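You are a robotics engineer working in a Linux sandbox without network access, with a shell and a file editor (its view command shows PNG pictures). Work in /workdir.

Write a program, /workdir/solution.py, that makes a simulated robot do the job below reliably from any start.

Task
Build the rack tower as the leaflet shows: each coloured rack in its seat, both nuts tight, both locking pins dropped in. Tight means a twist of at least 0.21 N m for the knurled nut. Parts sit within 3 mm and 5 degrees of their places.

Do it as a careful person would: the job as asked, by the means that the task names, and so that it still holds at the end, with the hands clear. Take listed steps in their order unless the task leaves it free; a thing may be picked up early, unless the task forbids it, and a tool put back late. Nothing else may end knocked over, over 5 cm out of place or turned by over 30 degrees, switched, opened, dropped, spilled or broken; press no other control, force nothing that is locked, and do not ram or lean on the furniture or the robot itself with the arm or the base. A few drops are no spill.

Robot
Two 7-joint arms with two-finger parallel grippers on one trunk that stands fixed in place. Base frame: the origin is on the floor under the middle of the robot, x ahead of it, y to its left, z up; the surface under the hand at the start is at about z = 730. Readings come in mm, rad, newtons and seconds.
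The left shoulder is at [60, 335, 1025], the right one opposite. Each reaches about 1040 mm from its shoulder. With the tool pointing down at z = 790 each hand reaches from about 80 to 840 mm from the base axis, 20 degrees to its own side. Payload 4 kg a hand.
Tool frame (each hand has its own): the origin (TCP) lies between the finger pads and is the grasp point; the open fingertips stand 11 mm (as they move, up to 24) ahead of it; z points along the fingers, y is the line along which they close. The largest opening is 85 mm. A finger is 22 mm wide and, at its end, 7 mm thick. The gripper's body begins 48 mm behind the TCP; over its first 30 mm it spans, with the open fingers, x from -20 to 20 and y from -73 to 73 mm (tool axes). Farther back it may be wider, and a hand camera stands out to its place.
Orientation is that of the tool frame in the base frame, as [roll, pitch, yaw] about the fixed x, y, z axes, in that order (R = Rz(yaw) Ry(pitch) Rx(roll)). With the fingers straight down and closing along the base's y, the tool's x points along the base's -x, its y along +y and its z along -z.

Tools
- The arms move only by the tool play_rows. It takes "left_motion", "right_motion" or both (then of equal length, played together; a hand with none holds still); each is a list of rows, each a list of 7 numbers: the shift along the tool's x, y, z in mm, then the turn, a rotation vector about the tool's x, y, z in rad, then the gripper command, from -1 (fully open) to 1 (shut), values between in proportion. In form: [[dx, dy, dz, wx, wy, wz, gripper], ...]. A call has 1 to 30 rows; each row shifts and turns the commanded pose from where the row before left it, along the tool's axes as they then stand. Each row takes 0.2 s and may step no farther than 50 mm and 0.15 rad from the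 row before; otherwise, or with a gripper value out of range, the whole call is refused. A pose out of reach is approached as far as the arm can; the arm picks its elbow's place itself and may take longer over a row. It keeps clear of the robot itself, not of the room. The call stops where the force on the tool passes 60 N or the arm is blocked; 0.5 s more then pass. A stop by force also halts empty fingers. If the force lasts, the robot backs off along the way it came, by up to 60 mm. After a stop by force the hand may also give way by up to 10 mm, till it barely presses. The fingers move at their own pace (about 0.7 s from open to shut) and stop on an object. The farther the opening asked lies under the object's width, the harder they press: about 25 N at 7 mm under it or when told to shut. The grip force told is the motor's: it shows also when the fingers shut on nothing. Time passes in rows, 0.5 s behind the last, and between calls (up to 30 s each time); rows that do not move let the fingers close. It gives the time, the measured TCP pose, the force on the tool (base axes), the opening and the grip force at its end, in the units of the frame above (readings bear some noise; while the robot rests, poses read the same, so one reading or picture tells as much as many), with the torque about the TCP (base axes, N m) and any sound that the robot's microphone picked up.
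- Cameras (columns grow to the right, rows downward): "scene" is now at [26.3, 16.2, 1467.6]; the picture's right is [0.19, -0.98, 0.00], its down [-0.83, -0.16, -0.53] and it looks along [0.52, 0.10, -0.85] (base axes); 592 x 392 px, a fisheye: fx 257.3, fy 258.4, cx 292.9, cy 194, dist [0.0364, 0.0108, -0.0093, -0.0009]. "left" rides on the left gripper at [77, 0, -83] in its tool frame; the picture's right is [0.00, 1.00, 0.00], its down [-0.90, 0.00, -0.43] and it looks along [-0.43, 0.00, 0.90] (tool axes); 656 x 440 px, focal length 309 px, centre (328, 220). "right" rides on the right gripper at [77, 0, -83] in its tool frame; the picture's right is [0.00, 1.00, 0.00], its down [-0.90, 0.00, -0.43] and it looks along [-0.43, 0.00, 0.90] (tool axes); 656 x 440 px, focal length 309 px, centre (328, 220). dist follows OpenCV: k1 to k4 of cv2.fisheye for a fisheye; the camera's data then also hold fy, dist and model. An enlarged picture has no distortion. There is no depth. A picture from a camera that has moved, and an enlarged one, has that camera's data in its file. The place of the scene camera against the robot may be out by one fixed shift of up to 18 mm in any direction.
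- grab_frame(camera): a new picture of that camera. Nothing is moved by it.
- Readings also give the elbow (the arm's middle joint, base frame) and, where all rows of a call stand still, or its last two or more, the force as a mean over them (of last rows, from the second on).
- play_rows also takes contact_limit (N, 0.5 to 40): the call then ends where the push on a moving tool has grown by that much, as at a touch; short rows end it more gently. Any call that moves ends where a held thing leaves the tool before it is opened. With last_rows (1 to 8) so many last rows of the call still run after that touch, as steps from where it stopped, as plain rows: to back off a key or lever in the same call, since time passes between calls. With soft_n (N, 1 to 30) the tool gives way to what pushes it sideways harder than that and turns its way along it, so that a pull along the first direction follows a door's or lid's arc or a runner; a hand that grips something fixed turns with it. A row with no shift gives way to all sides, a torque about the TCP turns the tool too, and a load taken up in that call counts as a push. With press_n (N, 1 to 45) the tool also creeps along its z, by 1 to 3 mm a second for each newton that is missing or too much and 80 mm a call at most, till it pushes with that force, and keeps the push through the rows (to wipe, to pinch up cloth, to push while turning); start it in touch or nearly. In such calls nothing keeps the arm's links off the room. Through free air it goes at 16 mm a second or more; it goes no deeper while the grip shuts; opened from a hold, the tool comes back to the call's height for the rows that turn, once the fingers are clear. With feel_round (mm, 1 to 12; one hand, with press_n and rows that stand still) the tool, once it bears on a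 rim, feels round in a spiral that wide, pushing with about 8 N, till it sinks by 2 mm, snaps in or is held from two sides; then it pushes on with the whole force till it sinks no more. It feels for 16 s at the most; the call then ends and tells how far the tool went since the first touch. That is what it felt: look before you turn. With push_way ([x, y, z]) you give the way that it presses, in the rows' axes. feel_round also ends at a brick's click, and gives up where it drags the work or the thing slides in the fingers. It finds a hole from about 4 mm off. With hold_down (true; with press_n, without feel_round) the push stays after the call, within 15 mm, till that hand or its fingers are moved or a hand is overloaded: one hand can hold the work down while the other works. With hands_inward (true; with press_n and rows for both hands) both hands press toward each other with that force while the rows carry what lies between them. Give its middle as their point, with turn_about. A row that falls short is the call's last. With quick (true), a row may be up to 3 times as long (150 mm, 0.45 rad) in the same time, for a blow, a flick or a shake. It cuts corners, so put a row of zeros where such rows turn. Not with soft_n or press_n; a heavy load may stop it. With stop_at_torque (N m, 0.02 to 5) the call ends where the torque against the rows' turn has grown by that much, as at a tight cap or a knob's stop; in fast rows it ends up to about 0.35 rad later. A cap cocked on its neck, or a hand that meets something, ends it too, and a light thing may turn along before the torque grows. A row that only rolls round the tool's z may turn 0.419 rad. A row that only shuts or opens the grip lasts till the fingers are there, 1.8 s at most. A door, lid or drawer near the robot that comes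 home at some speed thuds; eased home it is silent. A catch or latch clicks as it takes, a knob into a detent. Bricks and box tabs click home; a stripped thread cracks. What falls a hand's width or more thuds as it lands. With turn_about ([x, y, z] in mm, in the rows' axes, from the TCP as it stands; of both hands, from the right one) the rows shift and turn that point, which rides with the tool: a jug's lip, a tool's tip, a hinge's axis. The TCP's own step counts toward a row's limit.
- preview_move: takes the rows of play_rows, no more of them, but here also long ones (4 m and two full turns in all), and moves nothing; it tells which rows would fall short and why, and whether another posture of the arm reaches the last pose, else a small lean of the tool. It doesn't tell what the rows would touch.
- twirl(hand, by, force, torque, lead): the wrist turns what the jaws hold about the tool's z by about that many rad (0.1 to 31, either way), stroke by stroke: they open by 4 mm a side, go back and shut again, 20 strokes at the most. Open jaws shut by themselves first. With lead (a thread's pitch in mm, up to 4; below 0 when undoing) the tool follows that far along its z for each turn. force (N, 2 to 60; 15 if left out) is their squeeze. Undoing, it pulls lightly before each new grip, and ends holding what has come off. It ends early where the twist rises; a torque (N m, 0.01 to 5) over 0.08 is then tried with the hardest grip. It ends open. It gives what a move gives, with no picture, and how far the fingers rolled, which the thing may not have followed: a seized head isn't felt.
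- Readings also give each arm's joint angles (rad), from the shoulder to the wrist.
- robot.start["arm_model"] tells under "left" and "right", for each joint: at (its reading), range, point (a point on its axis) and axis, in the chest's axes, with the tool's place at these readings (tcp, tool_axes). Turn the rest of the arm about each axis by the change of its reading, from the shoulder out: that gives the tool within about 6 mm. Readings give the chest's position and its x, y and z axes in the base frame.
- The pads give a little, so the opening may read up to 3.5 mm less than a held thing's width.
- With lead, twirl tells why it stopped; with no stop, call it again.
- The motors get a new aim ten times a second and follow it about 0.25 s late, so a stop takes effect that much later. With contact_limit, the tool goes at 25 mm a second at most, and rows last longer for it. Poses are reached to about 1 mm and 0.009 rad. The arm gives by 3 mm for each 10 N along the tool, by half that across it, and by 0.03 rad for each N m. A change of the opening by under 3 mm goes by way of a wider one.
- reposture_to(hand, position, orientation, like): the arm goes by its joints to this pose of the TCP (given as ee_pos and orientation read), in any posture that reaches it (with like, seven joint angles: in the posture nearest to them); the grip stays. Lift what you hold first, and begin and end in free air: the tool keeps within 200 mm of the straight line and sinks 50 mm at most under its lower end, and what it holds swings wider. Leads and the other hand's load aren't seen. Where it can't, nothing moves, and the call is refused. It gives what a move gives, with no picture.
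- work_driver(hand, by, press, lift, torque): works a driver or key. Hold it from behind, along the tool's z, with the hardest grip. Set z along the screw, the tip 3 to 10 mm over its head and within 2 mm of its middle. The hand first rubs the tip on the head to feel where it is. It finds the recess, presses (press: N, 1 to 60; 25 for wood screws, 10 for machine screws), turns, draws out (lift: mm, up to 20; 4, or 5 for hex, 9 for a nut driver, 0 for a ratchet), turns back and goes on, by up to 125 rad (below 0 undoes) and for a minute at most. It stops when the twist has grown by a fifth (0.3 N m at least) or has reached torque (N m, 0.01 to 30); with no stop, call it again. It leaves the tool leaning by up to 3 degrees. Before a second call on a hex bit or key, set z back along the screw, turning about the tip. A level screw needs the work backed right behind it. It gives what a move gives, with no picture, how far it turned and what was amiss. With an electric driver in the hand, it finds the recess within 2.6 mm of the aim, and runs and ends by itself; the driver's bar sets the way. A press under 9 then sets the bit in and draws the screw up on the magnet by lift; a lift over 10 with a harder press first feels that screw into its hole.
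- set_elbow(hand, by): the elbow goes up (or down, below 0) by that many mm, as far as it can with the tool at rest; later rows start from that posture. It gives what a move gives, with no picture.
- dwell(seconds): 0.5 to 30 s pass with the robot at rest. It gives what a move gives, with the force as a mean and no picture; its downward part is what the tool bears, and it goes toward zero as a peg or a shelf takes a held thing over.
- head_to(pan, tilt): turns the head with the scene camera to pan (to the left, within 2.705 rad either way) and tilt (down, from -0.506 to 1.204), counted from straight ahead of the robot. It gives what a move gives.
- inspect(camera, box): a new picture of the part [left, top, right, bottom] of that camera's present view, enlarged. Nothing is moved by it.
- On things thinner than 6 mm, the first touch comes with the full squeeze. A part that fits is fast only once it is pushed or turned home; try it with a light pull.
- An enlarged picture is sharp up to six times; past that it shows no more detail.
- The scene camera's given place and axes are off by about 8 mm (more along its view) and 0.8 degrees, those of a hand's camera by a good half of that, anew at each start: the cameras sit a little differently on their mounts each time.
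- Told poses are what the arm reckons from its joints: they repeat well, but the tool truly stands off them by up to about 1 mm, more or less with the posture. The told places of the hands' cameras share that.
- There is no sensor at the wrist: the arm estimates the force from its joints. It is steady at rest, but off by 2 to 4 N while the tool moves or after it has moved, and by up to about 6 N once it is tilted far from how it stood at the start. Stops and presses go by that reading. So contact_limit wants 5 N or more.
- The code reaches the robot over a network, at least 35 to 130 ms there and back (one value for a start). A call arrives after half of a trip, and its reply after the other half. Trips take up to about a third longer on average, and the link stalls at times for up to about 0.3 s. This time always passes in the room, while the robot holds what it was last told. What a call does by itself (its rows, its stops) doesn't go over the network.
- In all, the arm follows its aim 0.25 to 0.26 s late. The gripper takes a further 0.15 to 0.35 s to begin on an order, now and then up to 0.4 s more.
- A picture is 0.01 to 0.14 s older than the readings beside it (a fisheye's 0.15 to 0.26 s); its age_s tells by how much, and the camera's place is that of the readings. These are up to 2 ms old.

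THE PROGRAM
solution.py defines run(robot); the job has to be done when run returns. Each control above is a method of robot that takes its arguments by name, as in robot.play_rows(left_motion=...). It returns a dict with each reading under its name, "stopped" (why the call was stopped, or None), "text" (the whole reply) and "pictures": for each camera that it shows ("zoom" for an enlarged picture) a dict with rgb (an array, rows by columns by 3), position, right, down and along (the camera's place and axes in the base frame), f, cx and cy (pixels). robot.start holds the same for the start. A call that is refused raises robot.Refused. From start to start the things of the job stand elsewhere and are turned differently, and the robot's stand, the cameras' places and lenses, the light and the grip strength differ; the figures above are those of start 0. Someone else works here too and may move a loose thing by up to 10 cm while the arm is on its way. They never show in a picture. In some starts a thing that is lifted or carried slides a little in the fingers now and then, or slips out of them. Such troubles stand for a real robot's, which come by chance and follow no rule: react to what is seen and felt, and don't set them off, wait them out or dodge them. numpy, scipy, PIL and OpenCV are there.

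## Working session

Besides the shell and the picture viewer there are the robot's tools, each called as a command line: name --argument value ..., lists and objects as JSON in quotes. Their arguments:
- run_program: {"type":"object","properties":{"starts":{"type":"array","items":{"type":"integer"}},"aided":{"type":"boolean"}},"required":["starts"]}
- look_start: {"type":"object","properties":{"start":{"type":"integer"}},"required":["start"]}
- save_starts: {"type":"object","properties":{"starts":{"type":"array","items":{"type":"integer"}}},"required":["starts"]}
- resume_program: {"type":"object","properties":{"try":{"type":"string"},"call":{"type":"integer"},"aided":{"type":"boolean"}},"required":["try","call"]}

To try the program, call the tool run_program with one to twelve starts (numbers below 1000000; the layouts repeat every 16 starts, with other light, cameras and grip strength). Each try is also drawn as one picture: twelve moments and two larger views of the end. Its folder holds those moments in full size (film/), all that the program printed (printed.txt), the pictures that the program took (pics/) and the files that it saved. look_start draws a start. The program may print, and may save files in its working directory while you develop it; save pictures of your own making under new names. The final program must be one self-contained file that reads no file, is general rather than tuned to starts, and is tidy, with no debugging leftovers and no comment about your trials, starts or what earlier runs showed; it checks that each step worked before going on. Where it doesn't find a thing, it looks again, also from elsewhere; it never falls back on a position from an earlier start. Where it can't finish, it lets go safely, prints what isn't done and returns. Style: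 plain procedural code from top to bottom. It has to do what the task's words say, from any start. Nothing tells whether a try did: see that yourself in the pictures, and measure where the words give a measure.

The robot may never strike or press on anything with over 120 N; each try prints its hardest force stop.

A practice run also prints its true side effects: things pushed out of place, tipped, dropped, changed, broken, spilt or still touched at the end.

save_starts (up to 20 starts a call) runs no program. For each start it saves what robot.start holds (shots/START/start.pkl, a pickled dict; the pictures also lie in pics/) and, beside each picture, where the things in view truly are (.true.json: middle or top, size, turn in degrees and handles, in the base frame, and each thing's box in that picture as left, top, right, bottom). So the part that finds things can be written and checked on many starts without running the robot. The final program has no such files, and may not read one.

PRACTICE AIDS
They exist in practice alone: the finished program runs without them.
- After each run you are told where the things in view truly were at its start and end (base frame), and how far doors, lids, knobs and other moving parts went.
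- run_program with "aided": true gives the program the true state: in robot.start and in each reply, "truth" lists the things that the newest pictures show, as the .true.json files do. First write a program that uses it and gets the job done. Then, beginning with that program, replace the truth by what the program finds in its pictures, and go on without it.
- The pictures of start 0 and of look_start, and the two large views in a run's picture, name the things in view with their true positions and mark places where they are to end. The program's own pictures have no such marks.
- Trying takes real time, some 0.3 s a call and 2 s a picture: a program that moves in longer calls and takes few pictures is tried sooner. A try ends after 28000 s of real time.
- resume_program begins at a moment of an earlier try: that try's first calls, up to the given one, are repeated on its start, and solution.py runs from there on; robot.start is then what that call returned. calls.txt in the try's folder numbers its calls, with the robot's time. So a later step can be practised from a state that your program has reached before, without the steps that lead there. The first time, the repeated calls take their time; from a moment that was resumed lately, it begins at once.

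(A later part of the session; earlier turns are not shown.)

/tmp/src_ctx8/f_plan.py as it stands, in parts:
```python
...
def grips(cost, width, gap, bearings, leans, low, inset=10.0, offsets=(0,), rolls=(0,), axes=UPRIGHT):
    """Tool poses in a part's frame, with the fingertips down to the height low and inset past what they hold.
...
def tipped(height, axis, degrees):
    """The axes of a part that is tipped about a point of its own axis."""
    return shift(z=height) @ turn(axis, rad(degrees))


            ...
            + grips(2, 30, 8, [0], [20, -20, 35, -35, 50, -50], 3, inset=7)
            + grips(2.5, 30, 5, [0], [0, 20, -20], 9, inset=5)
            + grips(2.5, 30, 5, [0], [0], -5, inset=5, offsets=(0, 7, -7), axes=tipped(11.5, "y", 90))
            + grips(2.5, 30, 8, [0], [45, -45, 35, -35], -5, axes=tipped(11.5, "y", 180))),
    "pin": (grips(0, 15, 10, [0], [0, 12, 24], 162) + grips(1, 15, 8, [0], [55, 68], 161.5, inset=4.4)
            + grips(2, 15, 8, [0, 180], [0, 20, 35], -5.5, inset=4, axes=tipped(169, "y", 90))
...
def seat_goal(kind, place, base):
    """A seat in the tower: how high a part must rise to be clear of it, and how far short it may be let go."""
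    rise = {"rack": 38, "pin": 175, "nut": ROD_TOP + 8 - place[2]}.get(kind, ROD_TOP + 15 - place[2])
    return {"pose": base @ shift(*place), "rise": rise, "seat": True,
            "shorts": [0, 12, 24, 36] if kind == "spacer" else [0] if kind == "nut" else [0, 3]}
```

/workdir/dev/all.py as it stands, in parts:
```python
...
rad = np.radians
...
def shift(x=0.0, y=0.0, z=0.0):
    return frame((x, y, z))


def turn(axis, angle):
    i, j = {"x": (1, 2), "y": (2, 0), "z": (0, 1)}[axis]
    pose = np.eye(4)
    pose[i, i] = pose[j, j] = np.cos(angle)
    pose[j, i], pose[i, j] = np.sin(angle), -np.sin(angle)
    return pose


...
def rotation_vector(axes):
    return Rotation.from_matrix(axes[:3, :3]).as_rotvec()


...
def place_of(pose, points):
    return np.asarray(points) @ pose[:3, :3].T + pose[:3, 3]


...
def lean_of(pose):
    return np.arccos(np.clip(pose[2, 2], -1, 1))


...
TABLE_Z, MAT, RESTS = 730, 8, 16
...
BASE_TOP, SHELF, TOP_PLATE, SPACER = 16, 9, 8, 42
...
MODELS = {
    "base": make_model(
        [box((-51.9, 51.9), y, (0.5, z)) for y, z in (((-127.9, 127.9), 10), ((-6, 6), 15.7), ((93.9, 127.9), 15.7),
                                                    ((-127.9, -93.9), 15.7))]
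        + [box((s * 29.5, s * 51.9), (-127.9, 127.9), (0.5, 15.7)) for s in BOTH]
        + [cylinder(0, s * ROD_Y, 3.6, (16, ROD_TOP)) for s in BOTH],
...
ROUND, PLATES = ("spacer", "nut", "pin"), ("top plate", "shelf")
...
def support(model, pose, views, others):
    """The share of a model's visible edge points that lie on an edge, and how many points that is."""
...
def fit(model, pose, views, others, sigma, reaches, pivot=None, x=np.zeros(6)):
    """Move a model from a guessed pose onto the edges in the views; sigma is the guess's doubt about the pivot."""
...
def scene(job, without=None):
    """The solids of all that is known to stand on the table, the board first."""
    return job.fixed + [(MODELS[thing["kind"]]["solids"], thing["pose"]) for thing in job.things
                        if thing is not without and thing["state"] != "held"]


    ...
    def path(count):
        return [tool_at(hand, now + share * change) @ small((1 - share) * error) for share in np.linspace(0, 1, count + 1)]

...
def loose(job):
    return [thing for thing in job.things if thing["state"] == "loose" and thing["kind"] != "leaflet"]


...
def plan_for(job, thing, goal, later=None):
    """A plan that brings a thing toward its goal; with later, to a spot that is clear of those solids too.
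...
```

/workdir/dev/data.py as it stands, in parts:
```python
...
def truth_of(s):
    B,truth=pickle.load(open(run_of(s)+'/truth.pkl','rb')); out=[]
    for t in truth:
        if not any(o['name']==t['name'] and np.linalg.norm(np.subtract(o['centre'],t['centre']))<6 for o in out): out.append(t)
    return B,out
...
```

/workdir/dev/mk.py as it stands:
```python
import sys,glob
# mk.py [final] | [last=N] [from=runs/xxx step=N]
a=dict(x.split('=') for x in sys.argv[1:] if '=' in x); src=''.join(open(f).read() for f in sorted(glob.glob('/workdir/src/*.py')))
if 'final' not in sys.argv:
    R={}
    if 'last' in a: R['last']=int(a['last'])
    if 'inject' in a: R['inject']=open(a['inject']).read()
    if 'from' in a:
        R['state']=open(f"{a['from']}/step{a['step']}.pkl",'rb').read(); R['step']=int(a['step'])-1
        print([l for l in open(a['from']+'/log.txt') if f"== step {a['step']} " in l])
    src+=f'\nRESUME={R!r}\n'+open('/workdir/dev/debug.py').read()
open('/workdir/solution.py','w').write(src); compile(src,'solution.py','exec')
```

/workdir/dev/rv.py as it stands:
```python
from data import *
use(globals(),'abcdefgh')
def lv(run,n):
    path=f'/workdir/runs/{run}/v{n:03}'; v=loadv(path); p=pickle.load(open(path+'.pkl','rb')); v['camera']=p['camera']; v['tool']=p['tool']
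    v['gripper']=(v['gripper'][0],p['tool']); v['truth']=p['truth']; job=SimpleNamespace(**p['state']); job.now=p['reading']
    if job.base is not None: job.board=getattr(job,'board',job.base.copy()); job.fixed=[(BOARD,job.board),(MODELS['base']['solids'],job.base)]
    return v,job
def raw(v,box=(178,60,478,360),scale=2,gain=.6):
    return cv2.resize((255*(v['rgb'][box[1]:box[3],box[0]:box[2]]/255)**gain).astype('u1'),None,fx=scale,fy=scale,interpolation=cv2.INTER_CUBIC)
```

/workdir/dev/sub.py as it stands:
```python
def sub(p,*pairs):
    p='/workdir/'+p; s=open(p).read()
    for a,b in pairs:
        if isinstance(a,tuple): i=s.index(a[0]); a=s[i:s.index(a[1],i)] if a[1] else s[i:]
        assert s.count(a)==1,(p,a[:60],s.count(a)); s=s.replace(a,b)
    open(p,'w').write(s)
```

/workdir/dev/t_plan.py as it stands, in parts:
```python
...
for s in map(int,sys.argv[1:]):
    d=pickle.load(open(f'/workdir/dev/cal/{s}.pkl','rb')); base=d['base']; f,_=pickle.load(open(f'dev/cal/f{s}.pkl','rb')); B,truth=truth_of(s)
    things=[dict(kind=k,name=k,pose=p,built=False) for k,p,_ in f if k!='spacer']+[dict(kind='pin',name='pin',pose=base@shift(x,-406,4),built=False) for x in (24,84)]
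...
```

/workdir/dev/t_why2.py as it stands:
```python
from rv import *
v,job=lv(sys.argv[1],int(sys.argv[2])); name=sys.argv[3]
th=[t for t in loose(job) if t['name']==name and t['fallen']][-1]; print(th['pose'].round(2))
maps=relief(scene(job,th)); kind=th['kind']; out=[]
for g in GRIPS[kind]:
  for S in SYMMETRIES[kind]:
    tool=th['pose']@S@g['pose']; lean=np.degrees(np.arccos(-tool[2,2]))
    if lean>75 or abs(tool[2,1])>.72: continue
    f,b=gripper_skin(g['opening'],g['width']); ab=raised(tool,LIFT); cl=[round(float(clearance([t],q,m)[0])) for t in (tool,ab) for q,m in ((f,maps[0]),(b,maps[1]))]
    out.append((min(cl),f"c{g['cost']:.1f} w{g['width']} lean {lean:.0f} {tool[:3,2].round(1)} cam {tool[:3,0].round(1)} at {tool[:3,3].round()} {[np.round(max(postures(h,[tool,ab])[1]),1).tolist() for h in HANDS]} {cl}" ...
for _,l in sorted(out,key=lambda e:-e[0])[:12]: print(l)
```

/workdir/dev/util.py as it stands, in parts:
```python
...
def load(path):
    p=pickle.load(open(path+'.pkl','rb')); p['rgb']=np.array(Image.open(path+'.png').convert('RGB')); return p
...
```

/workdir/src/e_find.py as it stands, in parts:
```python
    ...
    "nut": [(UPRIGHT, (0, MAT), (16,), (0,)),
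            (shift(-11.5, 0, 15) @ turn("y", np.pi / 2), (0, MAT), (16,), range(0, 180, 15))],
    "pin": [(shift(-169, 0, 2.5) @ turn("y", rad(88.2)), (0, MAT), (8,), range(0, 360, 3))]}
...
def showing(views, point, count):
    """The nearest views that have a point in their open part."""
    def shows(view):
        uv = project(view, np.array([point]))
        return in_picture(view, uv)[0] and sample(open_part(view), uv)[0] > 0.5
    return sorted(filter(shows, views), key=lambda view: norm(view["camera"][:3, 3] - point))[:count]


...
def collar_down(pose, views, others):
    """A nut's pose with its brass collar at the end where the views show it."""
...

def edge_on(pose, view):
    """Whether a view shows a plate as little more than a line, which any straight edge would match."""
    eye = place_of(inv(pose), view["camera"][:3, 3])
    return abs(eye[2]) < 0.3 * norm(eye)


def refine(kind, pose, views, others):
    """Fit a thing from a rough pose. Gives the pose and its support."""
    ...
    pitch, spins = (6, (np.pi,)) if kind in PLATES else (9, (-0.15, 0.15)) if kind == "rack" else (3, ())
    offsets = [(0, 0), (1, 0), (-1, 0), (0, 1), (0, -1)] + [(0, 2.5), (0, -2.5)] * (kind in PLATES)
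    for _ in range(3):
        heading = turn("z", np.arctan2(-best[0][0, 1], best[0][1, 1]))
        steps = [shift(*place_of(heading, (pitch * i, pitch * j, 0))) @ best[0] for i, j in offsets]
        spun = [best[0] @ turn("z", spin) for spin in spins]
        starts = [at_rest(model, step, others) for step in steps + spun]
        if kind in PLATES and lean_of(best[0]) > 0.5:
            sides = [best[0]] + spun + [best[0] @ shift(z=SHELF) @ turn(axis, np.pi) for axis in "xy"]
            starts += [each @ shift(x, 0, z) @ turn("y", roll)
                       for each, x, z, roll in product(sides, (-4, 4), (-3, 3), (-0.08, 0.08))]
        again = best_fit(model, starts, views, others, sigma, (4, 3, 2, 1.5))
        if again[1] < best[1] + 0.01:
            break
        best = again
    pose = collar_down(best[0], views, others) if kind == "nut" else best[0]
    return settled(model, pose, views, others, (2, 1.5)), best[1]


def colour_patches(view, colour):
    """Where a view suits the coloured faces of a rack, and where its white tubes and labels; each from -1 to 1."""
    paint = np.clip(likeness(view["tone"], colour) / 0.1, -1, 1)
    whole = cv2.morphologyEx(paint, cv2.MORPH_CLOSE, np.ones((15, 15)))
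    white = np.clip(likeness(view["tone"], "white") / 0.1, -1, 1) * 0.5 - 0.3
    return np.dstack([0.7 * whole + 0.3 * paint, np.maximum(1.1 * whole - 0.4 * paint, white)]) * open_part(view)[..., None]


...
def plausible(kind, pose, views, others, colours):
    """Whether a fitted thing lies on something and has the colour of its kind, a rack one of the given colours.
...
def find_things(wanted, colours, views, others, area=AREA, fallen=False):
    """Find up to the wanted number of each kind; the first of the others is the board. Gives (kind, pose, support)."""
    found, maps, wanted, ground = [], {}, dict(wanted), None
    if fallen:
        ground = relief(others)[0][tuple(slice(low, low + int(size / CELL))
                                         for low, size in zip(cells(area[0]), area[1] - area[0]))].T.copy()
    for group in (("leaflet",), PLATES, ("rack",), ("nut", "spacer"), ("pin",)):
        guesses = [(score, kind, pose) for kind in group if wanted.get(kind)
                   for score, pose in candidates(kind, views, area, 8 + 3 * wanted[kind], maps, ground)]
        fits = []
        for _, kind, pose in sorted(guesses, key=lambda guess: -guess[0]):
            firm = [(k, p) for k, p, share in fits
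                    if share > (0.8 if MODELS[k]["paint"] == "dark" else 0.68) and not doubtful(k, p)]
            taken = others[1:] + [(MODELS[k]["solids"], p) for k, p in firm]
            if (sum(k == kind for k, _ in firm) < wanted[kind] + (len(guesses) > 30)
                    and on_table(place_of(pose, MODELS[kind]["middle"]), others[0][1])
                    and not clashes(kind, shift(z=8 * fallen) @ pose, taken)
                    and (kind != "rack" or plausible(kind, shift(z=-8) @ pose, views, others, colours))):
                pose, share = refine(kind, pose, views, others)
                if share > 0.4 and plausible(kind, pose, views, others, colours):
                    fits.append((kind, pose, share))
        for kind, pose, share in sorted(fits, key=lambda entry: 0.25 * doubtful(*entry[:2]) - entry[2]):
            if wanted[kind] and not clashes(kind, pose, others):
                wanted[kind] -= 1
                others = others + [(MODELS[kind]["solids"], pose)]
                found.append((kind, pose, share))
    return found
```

```bash
cd /workdir; cat > /tmp/e3.py <<'E'
import sys; sys.path.insert(0,'/workdir/dev')
from sub import sub
sub('src/e_find.py',
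('''            sides = [best[0]] + spun + [best[0] @ shift(z=SHELF) @ turn(axis, np.pi) for axis in "xy"]
            starts += [each @ shift(x, 0, z) @ turn("y", roll)
                       for each, x, z, roll in product(sides, (-4, 4), (-3, 3), (-0.08, 0.08))]
''','''            starts += [each @ shift(x, 0, z) @ turn("y", roll)
                       for each, x, z, roll in product([best[0]] + spun, (-4, 4), (-3, 3), (-0.08, 0.08))]
'''),
('''    pose = collar_down(best[0], views, others) if kind == "nut" else best[0]
''','''    if kind in PLATES and lean_of(best[0]) > 1.6:
        best = side_up(model, best[0], views, others)
    pose = collar_down(best[0], views, others) if kind == "nut" else best[0]
'''),
('''def edge_on(pose, view):''','''def side_up(model, pose, views, others):
    """A plate's pose with that side up which explains the most edges, and its support."""
    flips = [fit(model, pose @ shift(z=SHELF) @ turn(axis, np.pi), views, others, (3, 3, 3, 0.04, 0.04, 0.04), (4, 3, 2))
             for axis in "xy"]
    fits = [(each, *support(model, each, views, others)) for each in [pose] + flips]
    return max(fits, key=lambda entry: (entry[1] - 0.4) * entry[2])[:2]


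def edge_on(pose, view):'''),
('''            (shift(-11.5, 0, 15) @ turn("y", np.pi / 2), (0, MAT), (16,), range(0, 180, 15))],''',
'''            (shift(-11.5, 0, 15) @ turn("y", np.pi / 2), (0, MAT), (16,), range(0, 180, 15)),
            (shift(z=18) @ turn("x", np.pi), (), (16,), (0,))],'''))
sub('src/f_plan.py',
('''            + grips(2.5, 30, 8, [0], [45, -45, 35, -35], -5, axes=tipped(11.5, "y", 180))),''',
'''            + grips(2.5, 30, 8, [0], [45, -45, 35, -35], -5, axes=tipped(11.5, "y", 180))
            + grips(3, 30, 5, [0], [0, 15, -15, 25, -25], -4, 5, rolls=(0, 12, -12), axes=tipped(11.5, "y", 180))),'''),
('''            + grips(2.5, 30, 5, [0], [0, 20, -20], 9, inset=5)
''','''            + grips(2.5, 30, 5, [0], [0, 20, -20], 9, inset=5)
            + grips(2.5, 30, 5, [0], [15, -15, 25, -25], 6, inset=5, rolls=(12, -12))
'''))
E
python3 /tmp/e3.py; sed -i "s/ and t\['fallen'\]\]/]/" dev/t_why2.py; python3 dev/t_why2.py 021_start124 230 nut; python3 dev/t_tp.py 021_start124:223:4:600,50:nut; python3 -c "
import sys; sys.path.insert(0,'dev')
from rv import *
V=[lv('021_start119',i) for i in range(143,147)]; job=V[-1][1]; views=[v for v,_ in V]; M=MODELS['shelf']; o=scene(job)
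P=shift(540,167,779)@turn('z',rad(-14))@turn('y',rad(-50))@shift(*-M['middle'])
r,s=refine('shelf',P@shift(z=9)@turn('x',np.pi),views,o); print(s,place_of(r,M['middle']).round(),np.degrees(lean_of(r)).round())
for f in sorted(glob.glob('/tmp/job_*')):
    job=pickle.load(open(f,'rb')); run,n=f[9:-4].rsplit('_',1); n=int(n); k=12 if n in(113,131,143) else 4
    th=[t for t in job.things if t['kind'] in PLATES and t['fallen'] and t['state']=='loose'][-1]
    r,s=refine(th['kind'],th['pose'],[lv(run,i)[0] for i in range(n-k+1,n+1)],scene(job,th)); print(f,np.degrees([lean_of(th['pose']),lean_of(r)]).round(),round(s,2))
"
```

```text
[[  1.    -0.     0.   637.37]
 [ -0.    -1.     0.    -4.66]
 [  0.    -0.    -1.   756.  ]
 [  0.     0.     0.     1.  ]]
c3.0 w30 lean 15 [-0.3 -0.1 -1. ] cam [ 0.9  0.2 -0.3] at [648.  -2. 766.] [inf, inf] [3, 70, 38, 105]
c3.0 w30 lean 15 [-0.3  0.  -1. ] cam [ 1.  -0.  -0.3] at [648.  -5. 766.] [inf, inf] [3, 64, 38, 99]
c3.0 w30 lean 15 [-0.2  0.1 -1. ] cam [ 0.9 -0.3 -0.3] at [648.  -7. 766.] [inf, inf] [3, 66, 38, 101]
c3.0 w30 lean 25 [-0.4 -0.1 -0.9] cam [ 0.9  0.2 -0.4] at [650.  -1. 766.] [inf, inf] [3, 38, 38, 73]
c3.0 w30 lean 25 [-0.4  0.  -0.9] cam [ 0.9 -0.  -0.4] at [650.  -5. 766.] [inf, inf] [3, 26, 38, 61]
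c3.0 w30 lean 25 [-0.4  0.1 -0.9] cam [ 0.9 -0.2 -0.4] at [650.  -8. 766.] [inf, inf] [3, 27, 38, 62]
c2.5 w30 lean 35 [-0.6  0.  -0.8] cam [-0.8  0.   0.6] at [646.  -5. 765.] [inf, inf] [2, 57, 37, 92]
c2.5 w30 lean 35 [-0.6  0.  -0.8] cam [ 0.8 -0.  -0.6] at [646.  -5. 765.] [inf, inf] [2, -2, 37, 33]
c3.6 w30 lean 19 [-0.3  0.1 -0.9] cam [ 0.9  0.2 -0.3] at [648.  -6. 765.] [inf, inf] [-2, 56, 32, 85]
c3.6 w30 lean 19 [-0.3  0.2 -0.9] cam [ 1.  -0.  -0.3] at [648.  -8. 765.] [inf, 0.6] [-2, 54, 32, 87]
c3.6 w30 lean 19 [-0.3 -0.2 -0.9] cam [ 1.  -0.  -0.3] at [648.  -1. 765.] [0.7, inf] [-2, 64, 32, 98]
c3.6 w30 lean 19 [-0.3 -0.1 -0.9] cam [ 0.9 -0.3 -0.3] at [648.  -4. 765.] [inf, inf] [-2, 60, 32, 93]
021_start124:223:4:600,50:nut {} 6s ['nut[637.  -4. 750.]/167/0.77']
  nut [637.  -4. 750.] 167.0 takings 0.1s []
   no plan 1.2266168594360352
0.6391264930163045 [551. 164. 793.] 48.0
/tmp/job_014_start5_101.pkl [135.  45.] 0.81
/tmp/job_014_start5_113.pkl [135. 136.] 0.82
/tmp/job_014_start5_97.pkl [134.  45.] 0.66
/tmp/job_017_start105_131.pkl [128. 128.] 0.86
/tmp/job_017_start105_143.pkl [128. 128.] 0.83
/tmp/job_017_start105_62.pkl [165. 165.] 0.8
/tmp/job_017_start105_66.pkl [166. 166.] 0.67
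/tmp/job_017_start105_71.pkl [165. 165.] 0.75
```

```bash
cd /workdir; cat > /tmp/e4.py <<'E'
import sys; sys.path.insert(0,'/workdir/dev')
from sub import sub
sub('src/e_find.py',
(('def side_up(','def edge_on('),''),
('''    if kind in PLATES and lean_of(best[0]) > 1.6:
        best = side_up(model, best[0], views, others)
''',''),
('''def colour_patches(view, colour):''','''def side_up(pose, views, others):
    """A shelf's pose with that side up which explains the most edges, and its support."""
    flips = [refine("shelf", pose @ shift(z=SHELF) @ turn(axis, np.pi), views, others)[0] for axis in "xy"]
    views = [view for view in showing(views, pose[:3, 3], 6) if not edge_on(pose, view)]
    fits = [(each, *support(MODELS["shelf"], each, views, others)) for each in [pose] + flips]
    return max(fits, key=lambda entry: (entry[1] - 0.45) * entry[2])[:2]


def colour_patches(view, colour):'''),
('''                if share > 0.4 and plausible(kind, pose, views, others, colours):
                    fits.append((kind, pose, share))
''','''                if share > 0.4 and plausible(kind, pose, views, others, colours):
                    overturned = kind == "shelf" and lean_of(pose) > 1.6
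                    fits.append((kind, *side_up(pose, views, others)) if overturned else (kind, pose, share))
'''))
sub('src/f_plan.py',
('''            + grips(3, 30, 5, [0], [0, 15, -15, 25, -25], -4, 5, rolls=(0, 12, -12), axes=tipped(11.5, "y", 180))),''',
'''            + grips(3, 30, 5, [0], [0, 15, -15], -2, inset=5, rolls=(0, 12, -12), axes=tipped(11.5, "y", 180))),'''),
('''grips(2.5, 30, 5, [0], [15, -15, 25, -25], 6, inset=5, rolls=(12, -12))''','''grips(2.5, 30, 5, [0], [15, -15], 9, inset=5, rolls=(12, -12))'''))
E
python3 /tmp/e4.py; (python3 dev/t_tp.py 021_start119:146:4:563,158:shelf > /tmp/o2 2>&1 & python3 dev/t_tp.py 021_start124:223:4:600,50:nut 021_start124:229:4:637,0:nut; python3 -c "
import sys; sys.path.insert(0,'dev')
from rv import *
v,job=lv('021_start124',230); th=[t for t in loose(job) if t['name']=='nut'][-1]; goal=seat_goal('nut',(0,-112,168),job.base)
for k in range(5):
    p=plan_for(job,th,goal)
    if not p: print('no plan'); break
    print(p['hand'],round(p['cost'],1),np.degrees(rotation_vector(p['grip']['pose']@turn('x',np.pi))).round(),p['goal']['seat'],p['goal']['pose'][:3,3].round(),np.degrees(lean_of(p['goal']['pose'])).round())
    if p['goal']['seat']: break
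    th['pose']=p['goal']['pose']
for f in sorted(glob.glob('/tmp/job_017*')):
    job=pickle.load(open(f,'rb')); run,n=f[9:-4].rsplit('_',1); n=int(n); k=12 if n in(113,131,143) else 4
    th=[t for t in job.things if t['kind'] in PLATES and t['fallen'] and t['state']=='loose'][-1]
    r,s=side_up(th['pose'],[lv(run,i)[0] for i in range(n-k+1,n+1)],scene(job,th)); print(f,np.degrees([lean_of(th['pose']),lean_of(r)]).round(),round(s,2))
"; wait); cat /tmp/o2
```

```text
021_start124:223:4:600,50:nut {} 6s ['nut[637.  -4. 750.]/167/0.77']
  nut [637.  -4. 750.] 167.0 takings 0.1s []
   no plan 0.9658582210540771
021_start124:229:4:637,0:nut {} 4s ['nut[637.  -5. 747.]/180/0.65']
  nut [637.  -5. 747.] 180.0 takings 0.1s [('right', np.float64(6.3), np.float64(3.6283185307179586)), ('left', np.float64(6.4), np.float64(3.6283185307179586))]
   -> left 29.2 [  -2. -164.  -17.] False [402.  -3. 753.] 90.0 5.2s
  nut [408.   4. 753.] 90.0 takings 0.1s [('left', np.float64(2.5), np.float64(2.5)), ('left', np.float64(2.6), np.float64(2.64)), ('left', np.float64(2.6), np.float64(2.64)), ('right', np.float64(2.8), np.float64(2.5))]
   -> left 21.2 [-0. 50.  0.] False [385. 306. 738.] 0.0 10.8s
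  nut [385. 306. 747.] 0.0 takings 0.2s [('left', np.float64(0.5), np.float64(0.0)), ('right', np.float64(0.7), np.float64(0.0)), ('left', np.float64(1.5), np.float64(1.0)), ('right', np.float64(1.7), np.float64(1.0))]
   -> left 16.5 [-0.  0.  0.] False [610. 306. 738.] 0.0 9.1s
  nut [610. 306. 747.] 0.0 takings 0.2s [('left', np.float64(0.0), np.float64(0.0)), ('left', np.float64(1.0), np.float64(1.0)), ('left', np.float64(2.1), np.float64(2.0)), ('left', np.float64(2.1), np.float64(2.0))]
   -> left 16.0 [-0.  0.  0.] False [610. 306. 738.] 0.0 8.4s
  nut [610. 306. 747.] 0.0 takings 0.2s [('left', np.float64(0.0), np.float64(0.0)), ('left', np.float64(1.0), np.float64(1.0)), ('left', np.float64(2.1), np.float64(2.0)), ('left', np.float64(2.1), np.float64(2.0))]
   -> left 16.0 [-0.  0.  0.] False [610. 306. 738.] 0.0 8.4s
left 29.2 [  -2. -164.  -17.] False [402.  -3. 753.] 90.0
left 6.2 [-0. 50.  0.] False [410.   6. 738.] 0.0
right 0.1 [-0.  0.  0.] True [ 570. -131.  906.] 0.0
/tmp/job_017_start105_131.pkl [128. 128.] 0.87
/tmp/job_017_start105_143.pkl [128. 128.] 0.81
/tmp/job_017_start105_62.pkl [165. 165.] 0.8
/tmp/job_017_start105_66.pkl [166. 166.] 0.67
/tmp/job_017_start105_71.pkl [165. 165.] 0.74
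021_start119:146:4:563,158:shelf {} 145s ['shelf[540. 167. 781.]/48/0.68']
  shelf [540. 167. 781.] 48.0 takings 0.1s [('right', np.float64(0.1), np.float64(0.0)), ('right', np.float64(0.1), np.float64(0.0)), ('right', np.float64(0.2), np.float64(0.0)), ('right', np.float64(0.2), np.float64(0.0))]
   -> left 16.8 [-0. 30.  0.] False [490. 370. 746.] 0.0 2.4s
  shelf [481. 370. 764.] 0.0 takings 0.1s [('left', np.float64(0.0), np.float64(0.0)), ('left', np.float64(0.0), np.float64(0.0)), ('left', np.float64(0.1), np.float64(0.0)), ('left', np.float64(0.3), np.float64(0.0))]
   -> left 16.3 [ -0.  -0. 180.] False [535. 381. 738.] 0.0 2.3s
  shelf [535. 372. 756.] 0.0 takings 0.1s [('left', np.float64(0.0), np.float64(0.0)), ('left', np.float64(0.0), np.float64(0.0)), ('left', np.float64(0.1), np.float64(0.0)), ('left', np.float64(0.1), np.float64(0.0))]
   -> left 16.0 [-0.  0.  0.] False [595. 371. 746.] 0.0 2.3s
  shelf [586. 371. 764.] 0.0 takings 0.1s [('left', np.float64(0.0), np.float64(0.0)), ('left', np.float64(0.0), np.float64(0.0)), ('left', np.float64(0.1), np.float64(0.0)), ('left', np.float64(0.2), np.float64(0.0))]
   -> left 16.3 [-23.  -0. 178.] False [535. 356. 738.] 0.0 2.5s
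  shelf [535. 364. 756.] 0.0 takings 0.1s [('left', np.float64(0.0), np.float64(0.0)), ('left', np.float64(0.0), np.float64(0.0)), ('left', np.float64(0.1), np.float64(0.0)), ('left', np.float64(0.1), np.float64(0.0))]
   -> left 16.0 [-0.  0.  0.] False [595. 371. 746.] 0.0 2.3s
```

```bash
cd /workdir; cat dev/t_find.py; cat dev/par.sh; time dev/par.sh dev/t_plan.py $(seq 0 15) 2>&1 | cut -c1-200 | tail -20
```

```text
from data import *
use(globals(),'abcdef')
NAME={'shelf':'tower shelf','top plate':'tower top plate','rack':'half rack','spacer':'tower spacer','pin':'locking pin'}
for s in map(int,sys.argv[1:]):
    views,base,m=calibrated(s); B,truth=truth_of(s); out=f'{s}'
    others=[(BOARD,base),(MODELS['base']['solids'],base)]; t0=time.time()
    f=find_things({'leaflet':1,'shelf':2,'top plate':1,'rack':6,'spacer':6,'nut':2},list(COLOURS),views,others); last=None; tones=[]
    for kind,p,sup in sorted(f,key=lambda e:e[0]):
        if kind!=last: out+=f' |{kind[:3]}'; last=kind
        T=[t for t in truth if NAME.get(kind,'?') in t['name']]; mid=place_of(p,MODELS[kind]['middle'])
        out+=f' {sup*100:.0f}'
        if kind=='nut' and lean_of(p)>.1: out+=f'[{np.degrees(lean_of(p)):.0f} {p[:2,2].round(1)}]'
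        tone=tone_of(MODELS[kind],p,showing(views,mid,6),others)
        if T:
            t=min(T,key=lambda t:norm(mid-t['centre'])); d=norm(mid-t['centre']); out+='' if d<2.5 else f'(+{d:.0f})'
            if kind=='rack' and likeness(tone,t['name'].split()[0])<0.05: out+='COL'
            tones.append((t['name'],tone))
        else: tones.append((kind,tone))
    for x in (24,84):
        p,sup=refine('pin',base@shift(x,-406,4),views,others); out+=f' pin {sup*100:.0f}/{np.degrees(lean_of(p)):.0f}'
    print(out,f'n={len(f)} {time.time()-t0:.0f}s'); pickle.dump((f,tones),open(f'dev/cal/f{s}.pkl','wb'))
#!/bin/bash
# par.sh script args... : splits args in two halves
cd /workdir; s=$1; shift; a=("$@"); n=$(( (${#a[@]}+1)/2 ))
export OMP_NUM_THREADS=1 OPENBLAS_NUM_THREADS=1
python3 $s "${a[@]:0:$n}" > /tmp/a.txt 2>&1 &
python3 $s "${a[@]:$n}" > /tmp/b.txt 2>&1; wait; cat /tmp/a.txt /tmp/b.txt
0: spL1.4/55 spR1.2/55 blR0.4 reL0.1 shL0.0 spL1.4/55 spR1.3/55 yeL0.2 grR0.1 shL0.0 spL0.0/0 spL0.3/25 whR0.1 piR0.1 toL0.0 nuL0.0 nuR0.0 piR0.2 piR0.0 4s
1: spR1.4/55 spL1.4/55 blR0.1 reL0.1 shL1.1 spR1.4/25 spL1.2/55 yeR0.1 grR0.1 shL0.0 spL0.2/0 spR2.4/25 whR0.1 piL0.0 toL0.0 nuL0.0 nuL3.2> nuL0.0 piR0.0 piR0.0 5s
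2: spL1.4/55 spR1.5/55 blR0.0 reR0.5 shL0.1 spR1.4/25 spR1.1/55 yeL0.8 grL0.1 shL0.0 spL0.1/0 spR0.0/0 whL0.1 piR0.1 toL0.5 nuL0.0 nuL0.5 piR0.2 piR0.0 4s
3: spR1.5/55 spL1.4/55 blR0.0 reR0.1 shL0.0 spR1.3/55 spR1.7/68 yeR0.2 grL0.1 shL0.1 spR0.3/25 spR0.2/0 whR0.1 piL0.1 toL0.7 nuR1.0> nuL0.0 nuR0.0 piR0.2 piR0.0 5s
4: spR1.4/55 spR1.5/55 blL0.1 reL0.1 shL0.6 spL1.3/55 spR1.3/55 yeR0.1 grR0.0 shL0.0 spR0.2/25 spR2.5/55 whL0.1 piL0.1 toL0.0 nuL0.0 nuR0.0 piR0.0 piR0.0 5s
5: spR2.0/25+12 spL1.7/55 blR3.7> blR0.1 reR3.5 shL0.0 spR1.5/25 spR1.3/55 yeR0.1 grL0.1 shL0.0 spL0.7/25 spR0.0/0 whL0.0 piL0.1 toL0.0 nuL0.7 nuR4.2> nuR0.0 piR0.2 piR0.0 5s
6: spL1.5/55 spL1.4/55 blR0.1 reR0.1 shL0.0 spL1.4/55 spR1.1/55 yeR0.6 grR0.0 shL0.0 spL3.0/68 spR4.3/68 whR0.1 piR0.0 toL0.0 nuL0.1 nuL0.5 piR0.0 piR0.0 5s
7: spL1.3/55 spL1.4/55 blR0.2 reL0.1 shL0.0 spL1.4/25 spL1.4/25 yeR0.2 grL0.4+3 shL0.0 spL0.0/0 spL2.4/68 whR0.4 piL0.1 toL2.2> toL0.0 nuL0.0 nuR0.0 piR0.2 piR0.0 6s
8: spL1.3/55 spL1.3/55 blL0.1 reR0.1 shL0.1 spR1.4/25 spR1.2/55 yeR0.1 grR0.0 shL0.1 spR0.2/25 spR0.0/0 whR0.0 piL0.1 toL0.2 nuL0.0 nuR0.0 piR0.2 piR0.0 5s
9: spL1.6/55 spL1.5/55 blL0.4 reL1.3 shL0.0 spL1.4/25 spL1.3/55 yeL0.0 grR1.2+3 shL0.0 spL0.0/0 spL0.3/15 whR4.4> whL0.1 piL0.2 toL1.4> toL0.0 nuL0.0 nuL1.9 piR2.2 piR0.2 5s
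10: spR1.3/55 spL1.3/55 blR0.1 reR0.1 shL0.0 spL1.4/55 spL1.3/55 yeR0.1 grR0.0 shL0.0 spL1.5/55 spR4.6/90> spR1.4/55 whR0.3 piR0.1 toL1.5 nuL0.0 nuR0.0 piR0.2 piR0.0 10s
11: spL1.5/55 spR1.2/55 blR0.1 reL0.1 shL0.0 spR1.4/25 spL1.3/55 yeR0.2 grR0.1 shL0.0 spR2.9/68 spR3.0/68 whR0.0 piL0.0 toL4.6> toL0.0 nuL0.0 nuR0.0 piR0.2 piR0.0 7s
12: spL1.6/55 spL1.2/55 blR0.1 reL0.0 shL0.0 spL1.4/55 spL1.6/68 yeR0.1 grR0.1 shL0.0 spR0.2/25 spL0.2/25 whR0.1 piL0.1 toL0.0 nuR0.2 nuR0.0 piR0.0 piR0.0 4s
13: spL1.8/55 spR1.4/55 blR0.0 reR0.0 shL0.0 spR1.4/55 spR1.9/55 yeR0.1 grR0.1 shL0.0 spL0.0/0 spL0.3/15 whR0.1 piL0.1 toL0.0 nuL0.0 nuR0.0 piR0.0 piR0.0 4s
14: spL1.4/55 spL1.5/55 blL0.6 reL0.1 shL0.0 spR1.4/55 spR1.4/55 yeR0.7 grL0.1 shL0.1 spL0.0/0 spR4.5/55> spL0.0/0 whL0.2 piL0.1 toL0.0 nuL0.0 nuL0.0 piL0.5 piR0.2 5s
15: spL1.6/55 spR1.4/55 blL0.1 reL0.1 shL0.0 spL1.2/55 spR1.2/55 yeR0.2 grL0.1 shL0.0 spL0.1/0 spL3.0/68 whL0.2 piL0.1 toL0.0 nuL0.0 nuR0.0 piL0.2 piR0.2 5s
real	0m45.129s
user	1m24.004s
sys	0m0.713s
```

```bash
cd /workdir; cp -r dev/cal /tmp/cal_bak; time dev/par.sh dev/t_find.py $(seq 0 15) 2>&1 | cut -c1-170; python3 dev/mk.py
```

```text
0 |lea 79 |nut 93 90 |rac 81 78 73 71 63 57 |she 71 70 |spa 97 97 95 93 72 60 |top 84 pin 71/1 pin 71/1 n=18 43s
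1 |lea 74 |nut 82 74[36 [-0.6 -0. ]] |rac 86 82 82 73 72 72 |she 81 71 |spa 93 93 89 81 78 55(+21) |top 79 pin 73/1 pin 69/1 n=18 37s
2 |lea 78 |nut 94 86 |rac 84 76 75 70 62 |she 73 73 |spa 97 96 94 89 79 76 |top 69 pin 82/1 pin 74/1 n=17 46s
3 |lea 75 |nut 89 87 |rac 79 79 75 75 71 65 |she 76 74 |spa 97 93 93 91 91 77 |top 81 pin 77/1 pin 77/0 n=18 47s
4 |lea 72 |nut 93 90 |rac 79 77 76 74 68 64 |she 74 72 |spa 96 95 90 87 84 74 |top 86 pin 77/1 pin 65/1 n=18 49s
5 |lea 74 |nut 88 86[90 [-1.  -0.1]] |rac 88 82 81 74 70 65 |she 74 72 |spa 96 95 93 91 85 78 |top 81 pin 73/1 pin 75/1 n=18 45s
6 |lea 79 |nut 88 75[22 [-0.4 -0. ]] |rac 75 71 70 68 62 61 |she 76 71 |spa 93 93 91 88 82 81 |top 75 pin 69/1 pin 75/1 n=18 46s
7 |lea 79 |nut 91[15 [-0.3 -0. ]] 91 |rac 83 79 76 75 71 68 |she 73 72 |spa 97 97 97 97 94 92 |top 84 pin 74/1 pin 82/1 n=18 42s
8 |lea 77 |nut 92 88 |rac 79 79 79 73 71 69 |she 71 70 |spa 89 87 86 86 84 62 |top 76 pin 72/1 pin 79/1 n=18 42s
9 |lea 85 |nut 94 92 |rac 84 84 80 74 74 73 |she 75 74 |spa 97 95 93 93 92 84 |top 87 pin 83/1 pin 83/2 n=18 40s
10 |lea 79 |nut 89 87 |rac 89 80 78 77 76 73 |she 74 71 |spa 95 94 94 80 77 76 |top 82 pin 75/1 pin 72/1 n=18 45s
11 |lea 72 |nut 84 77 |rac 67 65 60 56 54 43 |she 75 73 |spa 87 85 85 84 80 74 |top 77 pin 73/1 pin 71/1 n=18 45s
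12 |lea 72 |nut 87 77 |rac 79 76 71 70 63 62 |she 65 62 |spa 94 93 89 82 76 70 |top 77 pin 65/1 pin 69/1 n=18 68s
13 |lea 77 |nut 91 81 |rac 89 80 75 72 67 65 |she 77 76 |spa 97 97 89 86 80 62 |top 77 pin 73/1 pin 79/1 n=18 43s
14 |lea 81 |nut 94 88 |rac 77 72 71 69 69 67 |she 70 69 |spa 92 89 85 74 72 67 |top 79 pin 66/1 pin 86/1 n=18 47s
15 |lea 71 |nut 82 72 |rac 74 69 65 64 63 61 |she 72 70 |spa 94 90 90 87 74 74 |top 81 pin 69/1 pin 67/2 n=18 49s
real	6m21.326s
user	12m7.221s
sys	0m1.710s
```

```bash
cd /workdir; ls -la /tmp/cal_bak/f2.pkl; python3 -c "
import sys; sys.path.insert(0,'dev')
from rv import *
for d in ('/tmp/cal_bak','dev/cal'):
    f,t=pickle.load(open(d+'/f2.pkl','rb')); print([(p[:3,3].round().tolist(),round(float(s),2)) for k,p,s in f if k=='rack'])
print([(t['name'],t['centre'],t['tilt']) for t in truth_of(2)[1] if 'rack' in t['name']])
"; grep -h "STOCK" runs/016_start18/log.txt | head -3 | cut -c1-250
```

```text
-rw-r--r-- 1 agent agent 4471 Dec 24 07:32 /tmp/cal_bak/f2.pkl
[([585.0, -20.0, 738.0], 0.84), ([359.0, 55.0, 737.0], 0.76), ([584.0, -135.0, 738.0], 0.75), ([377.0, -110.0, 737.0], 0.7), ([744.0, -107.0, 730.0], 0.62)]
[([585.0, -20.0, 738.0], 0.84), ([359.0, 55.0, 737.0], 0.76), ([584.0, -135.0, 738.0], 0.75), ([377.0, -110.0, 737.0], 0.7), ([744.0, -107.0, 730.0], 0.62)]
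[('blue half rack', [378.0, -110.0, 760.0], 0), ('red half rack', [744.0, -107.0, 752.0], 0), ('yellow half rack', [585.0, -20.0, 760.0], 0), ('green half rack', [375.0, -231.0, 760.0], 0), ('white half rack', [585.0, -135.0, 760.0], 0), ('pink half rack', [359.0, 55.0, 760.0], 0)]
102 STOCK v20 20 views 81s {} pin[ 605. -227.  830.]/1/0.62  red rack[ 745. -108.  752.]/0/0.62  blue rack[ 378. -111.  760.]/0/0.62  pink rack[361.  54. 759.]/0/0.57  shelf[382. 471. 763.]/0/0.63  spacer[286. 235. 751.]/0/0.56 
150 STOCK v23 3 views 1s {} spacer[286. 236. 751.]/0/0.80 
409 STOCK v54 4 views 6s {} blue rack[440. -32. 760.]/0/0.74 
```

run_program --starts '[37,23,25,28,31,62]'

```text
start 37: the program ran to its end; ended at 1144 s after 493 calls; force stops 0; side effects: none; picture: runs/022_start37/film.png
truly, at the start (base frame, mm): blue half rack middle [768.0, -257.0, 757.0], turned 109.0 degrees; tower spacer middle [557.0, -116.0, 759.0], turned -116.0 degrees; red half rack middle [632.0, -271.0, 760.0], turned -179.0 degrees; tower spacer middle [761.0, 88.0, 751.0], turned -2.0 degrees; tower shelf middle [481.0, 370.0, 763.0], turned -90.0 degrees; yellow half rack middle [696.0, -145.0, 760.0], turned -126.0 degrees; tower spacer middle [700.0, -38.0, 759.0], turned -43.0 degrees; green half rack middle [388.0, -113.0, 757.0], turned 69.0 degrees; tower spacer middle [370.0, 191.0, 751.0], turned -151.0 degrees; tower shelf middle [586.0, 370.0, 763.0], turned -90.0 degrees; white half rack middle [490.0, -265.0, 760.0], turned -49.0 degrees; tower spacer middle [717.0, 44.0, 759.0], turned -106.0 degrees; pink half rack middle [495.0, -120.0, 760.0], turned -90.0 degrees; tower spacer middle [385.0, -34.0, 751.0], turned -31.0 degrees; tower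 top plate middle [691.0, 370.0, 766.0], turned -90.0 degrees; locking pin middle [644.0, -326.0, 831.0], turned -90.0 degrees
truly, at the end (base frame, mm): blue half rack middle [619.0, 131.0, 770.0], turned -90.0 degrees; tower spacer middle [620.0, 192.0, 877.0], turned -115.0 degrees; red half rack middle [621.0, 31.0, 770.0], turned 90.0 degrees; tower shelf middle [611.0, 80.0, 813.0], turned -90.0 degrees; yellow half rack middle [620.0, 130.0, 821.0], turned -90.0 degrees; green half rack middle [620.0, 31.0, 821.0], turned 90.0 degrees; tower shelf middle [611.0, 81.0, 864.0], turned -90.0 degrees; white half rack middle [620.0, 132.0, 872.0], turned 90.0 degrees; tower spacer middle [620.0, 192.0, 775.0], turned -75.0 degrees; pink half rack middle [621.0, 31.0, 872.0], turned -90.0 degrees; tower spacer middle [620.0, 192.0, 826.0], turned 14.0 degrees; tower top plate middle [612.0, 80.0, 918.0], turned -90.0 degrees; locking pin middle [583.0, 31.0, 835.0], turned 45.0 degrees; locking pin middle [583.0, 131.0, 835.0], turned -74.0 degrees; knurled nut middle [620.0, -32.0, 915.0], turned 7.0 degrees; knurled nut middle [620.0, 192.0, 915.0], turned -97.0 degrees
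The tower is built.

start 23: the program ran to its end; ended at 1243 s after 571 calls; force stops 0; side effects: none; picture: runs/022_start23/film.png
truly, at the start (base frame, mm): blue half rack middle [528.0, -356.0, 758.0], turned 6.0 degrees; tower spacer middle [382.0, -69.0, 751.0], turned -41.0 degrees; red half rack middle [726.0, 77.0, 760.0], turned -87.0 degrees; tower spacer middle [579.0, -119.0, 759.0], turned 24.0 degrees; tower shelf middle [481.0, 370.0, 763.0], turned -90.0 degrees; yellow half rack middle [833.0, -227.0, 752.0], turned -170.0 degrees; tower spacer middle [691.0, -130.0, 759.0], turned 132.0 degrees; green half rack middle [452.0, -232.0, 760.0], turned -55.0 degrees; tower spacer middle [780.0, 160.0, 740.0], turned 98.0 degrees; tower shelf middle [586.0, 370.0, 763.0], turned -90.0 degrees; white half rack middle [650.0, -225.0, 760.0], turned 33.0 degrees; tower spacer middle [511.0, 175.0, 759.0], turned -51.0 degrees; pink half rack middle [471.0, -72.0, 760.0], turned 14.0 degrees; tower spacer middle [468.0, 176.0, 759.0], turned 160.0 degrees; tower top plate middle [754.0, 442.0, 756.0], turned -98.0 degrees; locking pin middle [644.0, -326.0, 831.0], turned -90.0 degrees
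truly, at the end (base frame, mm): blue half rack middle [619.0, 129.0, 770.0], turned 90.0 degrees; red half rack middle [620.0, 30.0, 770.0], turned -90.0 degrees; tower shelf middle [611.0, 79.0, 864.0], turned -90.0 degrees; yellow half rack middle [620.0, 130.0, 821.0], turned -90.0 degrees; green half rack middle [621.0, 30.0, 821.0], turned -91.0 degrees; tower shelf middle [611.0, 80.0, 813.0], turned -90.0 degrees; white half rack middle [620.0, 129.0, 872.0], turned -90.0 degrees; pink half rack middle [619.0, 29.0, 872.0], turned 89.0 degrees; tower top plate middle [611.0, 79.0, 918.0], turned -90.0 degrees; locking pin middle [581.0, 30.0, 835.0], turned 45.0 degrees; locking pin middle [583.0, 129.0, 835.0], turned -75.0 degrees; knurled nut middle [620.0, -32.0, 915.0], turned -37.0 degrees; knurled nut middle [620.0, 192.0, 915.0], turned 38.0 degrees
The tower is built.

start 25: the program ran to its end; ended at 1294 s after 631 calls; force stops 0; side effects: none; picture: runs/022_start25/film.png
truly, at the start (base frame, mm): blue half rack middle [677.0, -186.0, 760.0], turned -5.0 degrees; tower spacer middle [434.0, 117.0, 751.0], turned -94.0 degrees; red half rack middle [640.0, -70.0, 760.0], turned -90.0 degrees; tower spacer middle [809.0, 317.0, 751.0], turned 167.0 degrees; tower shelf middle [531.0, 420.0, 763.0], turned -90.0 degrees; yellow half rack middle [457.0, -15.0, 760.0], turned 175.0 degrees; tower spacer middle [728.0, -88.0, 759.0], turned -121.0 degrees; green half rack middle [573.0, -242.0, 760.0], turned 51.0 degrees; tower spacer middle [469.0, -141.0, 759.0], turned -44.0 degrees; tower shelf middle [636.0, 420.0, 763.0], turned -90.0 degrees; white half rack middle [826.0, -152.0, 756.0], turned -77.0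 degrees; tower spacer middle [472.0, 256.0, 759.0], turned -52.0 degrees; pink half rack middle [530.0, 126.0, 760.0], turned 84.0 degrees; tower spacer middle [788.0, 112.0, 759.0], turned 82.0 degrees; tower top plate middle [832.0, 480.0, 761.0], turned 161.0 degrees; locking pin middle [693.0, -275.0, 831.0], turned -90.0 degrees
truly, at the end (base frame, mm): blue half rack middle [670.0, 180.0, 770.0], turned 90.0 degrees; red half rack middle [670.0, 80.0, 770.0], turned 90.0 degrees; tower shelf middle [662.0, 130.0, 813.0], turned -90.0 degrees; yellow half rack middle [671.0, 179.0, 821.0], turned -90.0 degrees; green half rack middle [670.0, 79.0, 821.0], turned -90.0 degrees; tower shelf middle [661.0, 129.0, 864.0], turned -90.0 degrees; white half rack middle [670.0, 178.0, 872.0], turned -90.0 degrees; pink half rack middle [670.0, 79.0, 872.0], turned -90.0 degrees; tower top plate middle [661.0, 131.0, 918.0], turned -90.0 degrees; locking pin middle [632.0, 79.0, 835.0], turned 16.0 degrees; locking pin middle [633.0, 180.0, 835.0], turned -106.0 degrees; knurled nut middle [670.0, 18.0, 915.0], turned 101.0 degrees; knurled nut middle [670.0, 242.0, 915.0], turned 127.0 degrees
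The tower is built.

start 28: the program ran to its end; ended at 1150 s after 474 calls; force stops 0; side effects: none; picture: runs/022_start28/film.png
truly, at the start (base frame, mm): blue half rack middle [720.0, -351.0, 757.0], turned -49.0 degrees; tower spacer middle [361.0, -100.0, 759.0], turned -144.0 degrees; red half rack middle [352.0, -190.0, 759.0], turned -142.0 degrees; tower spacer middle [685.0, -52.0, 759.0], turned -117.0 degrees; tower shelf middle [431.0, 270.0, 763.0], turned -90.0 degrees; yellow half rack middle [622.0, -215.0, 760.0], turned 103.0 degrees; tower spacer middle [340.0, 16.0, 751.0], turned 21.0 degrees; green half rack middle [524.0, -344.0, 760.0], turned 109.0 degrees; tower spacer middle [325.0, -28.0, 740.0], turned 96.0 degrees; tower shelf middle [536.0, 270.0, 763.0], turned -90.0 degrees; white half rack middle [422.0, -434.0, 760.0], turned 33.0 degrees; tower spacer middle [328.0, 128.0, 751.0], turned 8.0 degrees; pink half rack middle [364.0, -295.0, 760.0], turned -94.0 degrees; tower spacer middle [482.0, 43.0, 759.0], turned 173.0 degrees; tower top plate middle [658.0, 306.0, 766.0], turned 95.0 degrees; locking pin middle [594.0, -426.0, 831.0], turned -90.0 degrees
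truly, at the end (base frame, mm): blue half rack middle [570.0, 29.0, 770.0], turned 90.0 degrees; red half rack middle [571.0, -70.0, 770.0], turned -90.0 degrees; tower shelf middle [562.0, -20.0, 864.0], turned -90.0 degrees; yellow half rack middle [569.0, 29.0, 821.0], turned 90.0 degrees; green half rack middle [569.0, -70.0, 821.0], turned 90.0 degrees; tower shelf middle [561.0, -20.0, 813.0], turned -90.0 degrees; white half rack middle [570.0, 29.0, 872.0], turned 90.0 degrees; pink half rack middle [571.0, -69.0, 872.0], turned -90.0 degrees; tower top plate middle [562.0, -20.0, 918.0], turned -90.0 degrees; locking pin middle [532.0, 31.0, 835.0], turned 148.0 degrees; locking pin middle [533.0, -71.0, 835.0], turned -15.0 degrees; knurled nut middle [570.0, 92.0, 915.0], turned -3.0 degrees; knurled nut middle [570.0, -132.0, 915.0], turned -31.0 degrees
The tower is built.

start 31: the program ran to its end; ended at 1164 s after 485 calls; force stops 0; side effects: none; picture: runs/022_start31/film.png
truly, at the start (base frame, mm): blue half rack middle [554.0, -133.0, 760.0], turned 28.0 degrees; tower spacer middle [720.0, 445.0, 751.0], turned 77.0 degrees; red half rack middle [680.0, 89.0, 760.0], turned -81.0 degrees; tower spacer middle [329.0, 399.0, 751.0], turned -105.0 degrees; tower shelf middle [418.0, 433.0, 763.0], turned -87.0 degrees; yellow half rack middle [574.0, -9.0, 760.0], turned 157.0 degrees; tower spacer middle [723.0, -28.0, 740.0], turned 98.0 degrees; green half rack middle [393.0, -32.0, 760.0], turned -116.0 degrees; tower spacer middle [390.0, 82.0, 759.0], turned -97.0 degrees; tower shelf middle [536.0, 470.0, 763.0], turned -90.0 degrees; white half rack middle [673.0, -141.0, 760.0], turned -36.0 degrees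; tower spacer middle [425.0, 225.0, 759.0], turned -140.0 degrees; pink half rack middle [453.0, -240.0, 760.0], turned -104.0 degrees; tower spacer middle [339.0, 112.0, 751.0], turned -1.0 degrees; tower top plate middle [641.0, 470.0, 766.0], turned -90.0 degrees; locking pin middle [594.0, -226.0, 831.0], turned -90.0 degrees
truly, at the end (base frame, mm): blue half rack middle [570.0, 229.0, 770.0], turned 90.0 degrees; red half rack middle [571.0, 131.0, 770.0], turned -90.0 degrees; tower shelf middle [561.0, 181.0, 864.0], turned -90.0 degrees; yellow half rack middle [572.0, 230.0, 821.0], turned 90.0 degrees; green half rack middle [571.0, 130.0, 821.0], turned 90.0 degrees; tower shelf middle [562.0, 180.0, 813.0], turned -90.0 degrees; white half rack middle [571.0, 230.0, 872.0], turned 90.0 degrees; pink half rack middle [571.0, 131.0, 872.0], turned -90.0 degrees; tower top plate middle [561.0, 179.0, 918.0], turned -90.0 degrees; locking pin middle [532.0, 230.0, 835.0], turned -94.0 degrees; locking pin middle [533.0, 130.0, 835.0], turned -90.0 degrees; knurled nut middle [570.0, 68.0, 915.0], turned -50.0 degrees; knurled nut middle [570.0, 292.0, 915.0], turned 2.0 degrees
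The tower is built.

start 62: the program ran to its end; ended at 1129 s after 472 calls; force stops 0; side effects: none; picture: runs/022_start62/film.png
truly, at the start (base frame, mm): blue half rack middle [415.0, -8.0, 760.0], turned -97.0 degrees; tower spacer middle [732.0, 185.0, 759.0], turned 16.0 degrees; red half rack middle [590.0, -74.0, 760.0], turned 22.0 degrees; tower spacer middle [370.0, 327.0, 751.0], turned -156.0 degrees; tower shelf middle [462.0, 525.0, 763.0], turned 86.0 degrees; yellow half rack middle [788.0, -160.0, 755.0], turned 154.0 degrees; tower spacer middle [373.0, 260.0, 751.0], turned -103.0 degrees; green half rack middle [420.0, -200.0, 760.0], turned -107.0 degrees; tower spacer middle [702.0, 23.0, 759.0], turned -159.0 degrees; tower shelf middle [586.0, 470.0, 763.0], turned -90.0 degrees; white half rack middle [576.0, -193.0, 760.0], turned -53.0 degrees; tower spacer middle [779.0, -83.0, 740.0], turned -97.0 degrees; pink half rack middle [495.0, -20.0, 760.0], turned -90.0 degrees; tower spacer middle [421.0, 226.0, 759.0], turned -178.0 degrees; tower top plate middle [691.0, 470.0, 766.0], turned -90.0 degrees; locking pin middle [644.0, -226.0, 831.0], turned -90.0 degrees
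truly, at the end (base frame, mm): blue half rack middle [620.0, 229.0, 770.0], turned -90.0 degrees; red half rack middle [620.0, 131.0, 770.0], turned -90.0 degrees; tower shelf middle [611.0, 180.0, 864.0], turned -90.0 degrees; yellow half rack middle [620.0, 230.0, 821.0], turned -90.0 degrees; green half rack middle [619.0, 130.0, 821.0], turned 90.0 degrees; tower shelf middle [610.0, 180.0, 813.0], turned -90.0 degrees; white half rack middle [619.0, 230.0, 872.0], turned 90.0 degrees; pink half rack middle [619.0, 130.0, 872.0], turned -90.0 degrees; tower top plate middle [611.0, 180.0, 918.0], turned -90.0 degrees; locking pin middle [581.0, 131.0, 835.0], turned -120.0 degrees; locking pin middle [582.0, 230.0, 835.0], turned -89.0 degrees; knurled nut middle [620.0, 292.0, 915.0], turned -111.0 degrees; knurled nut middle [620.0, 68.0, 915.0], turned -83.0 degrees
The tower is built.
```

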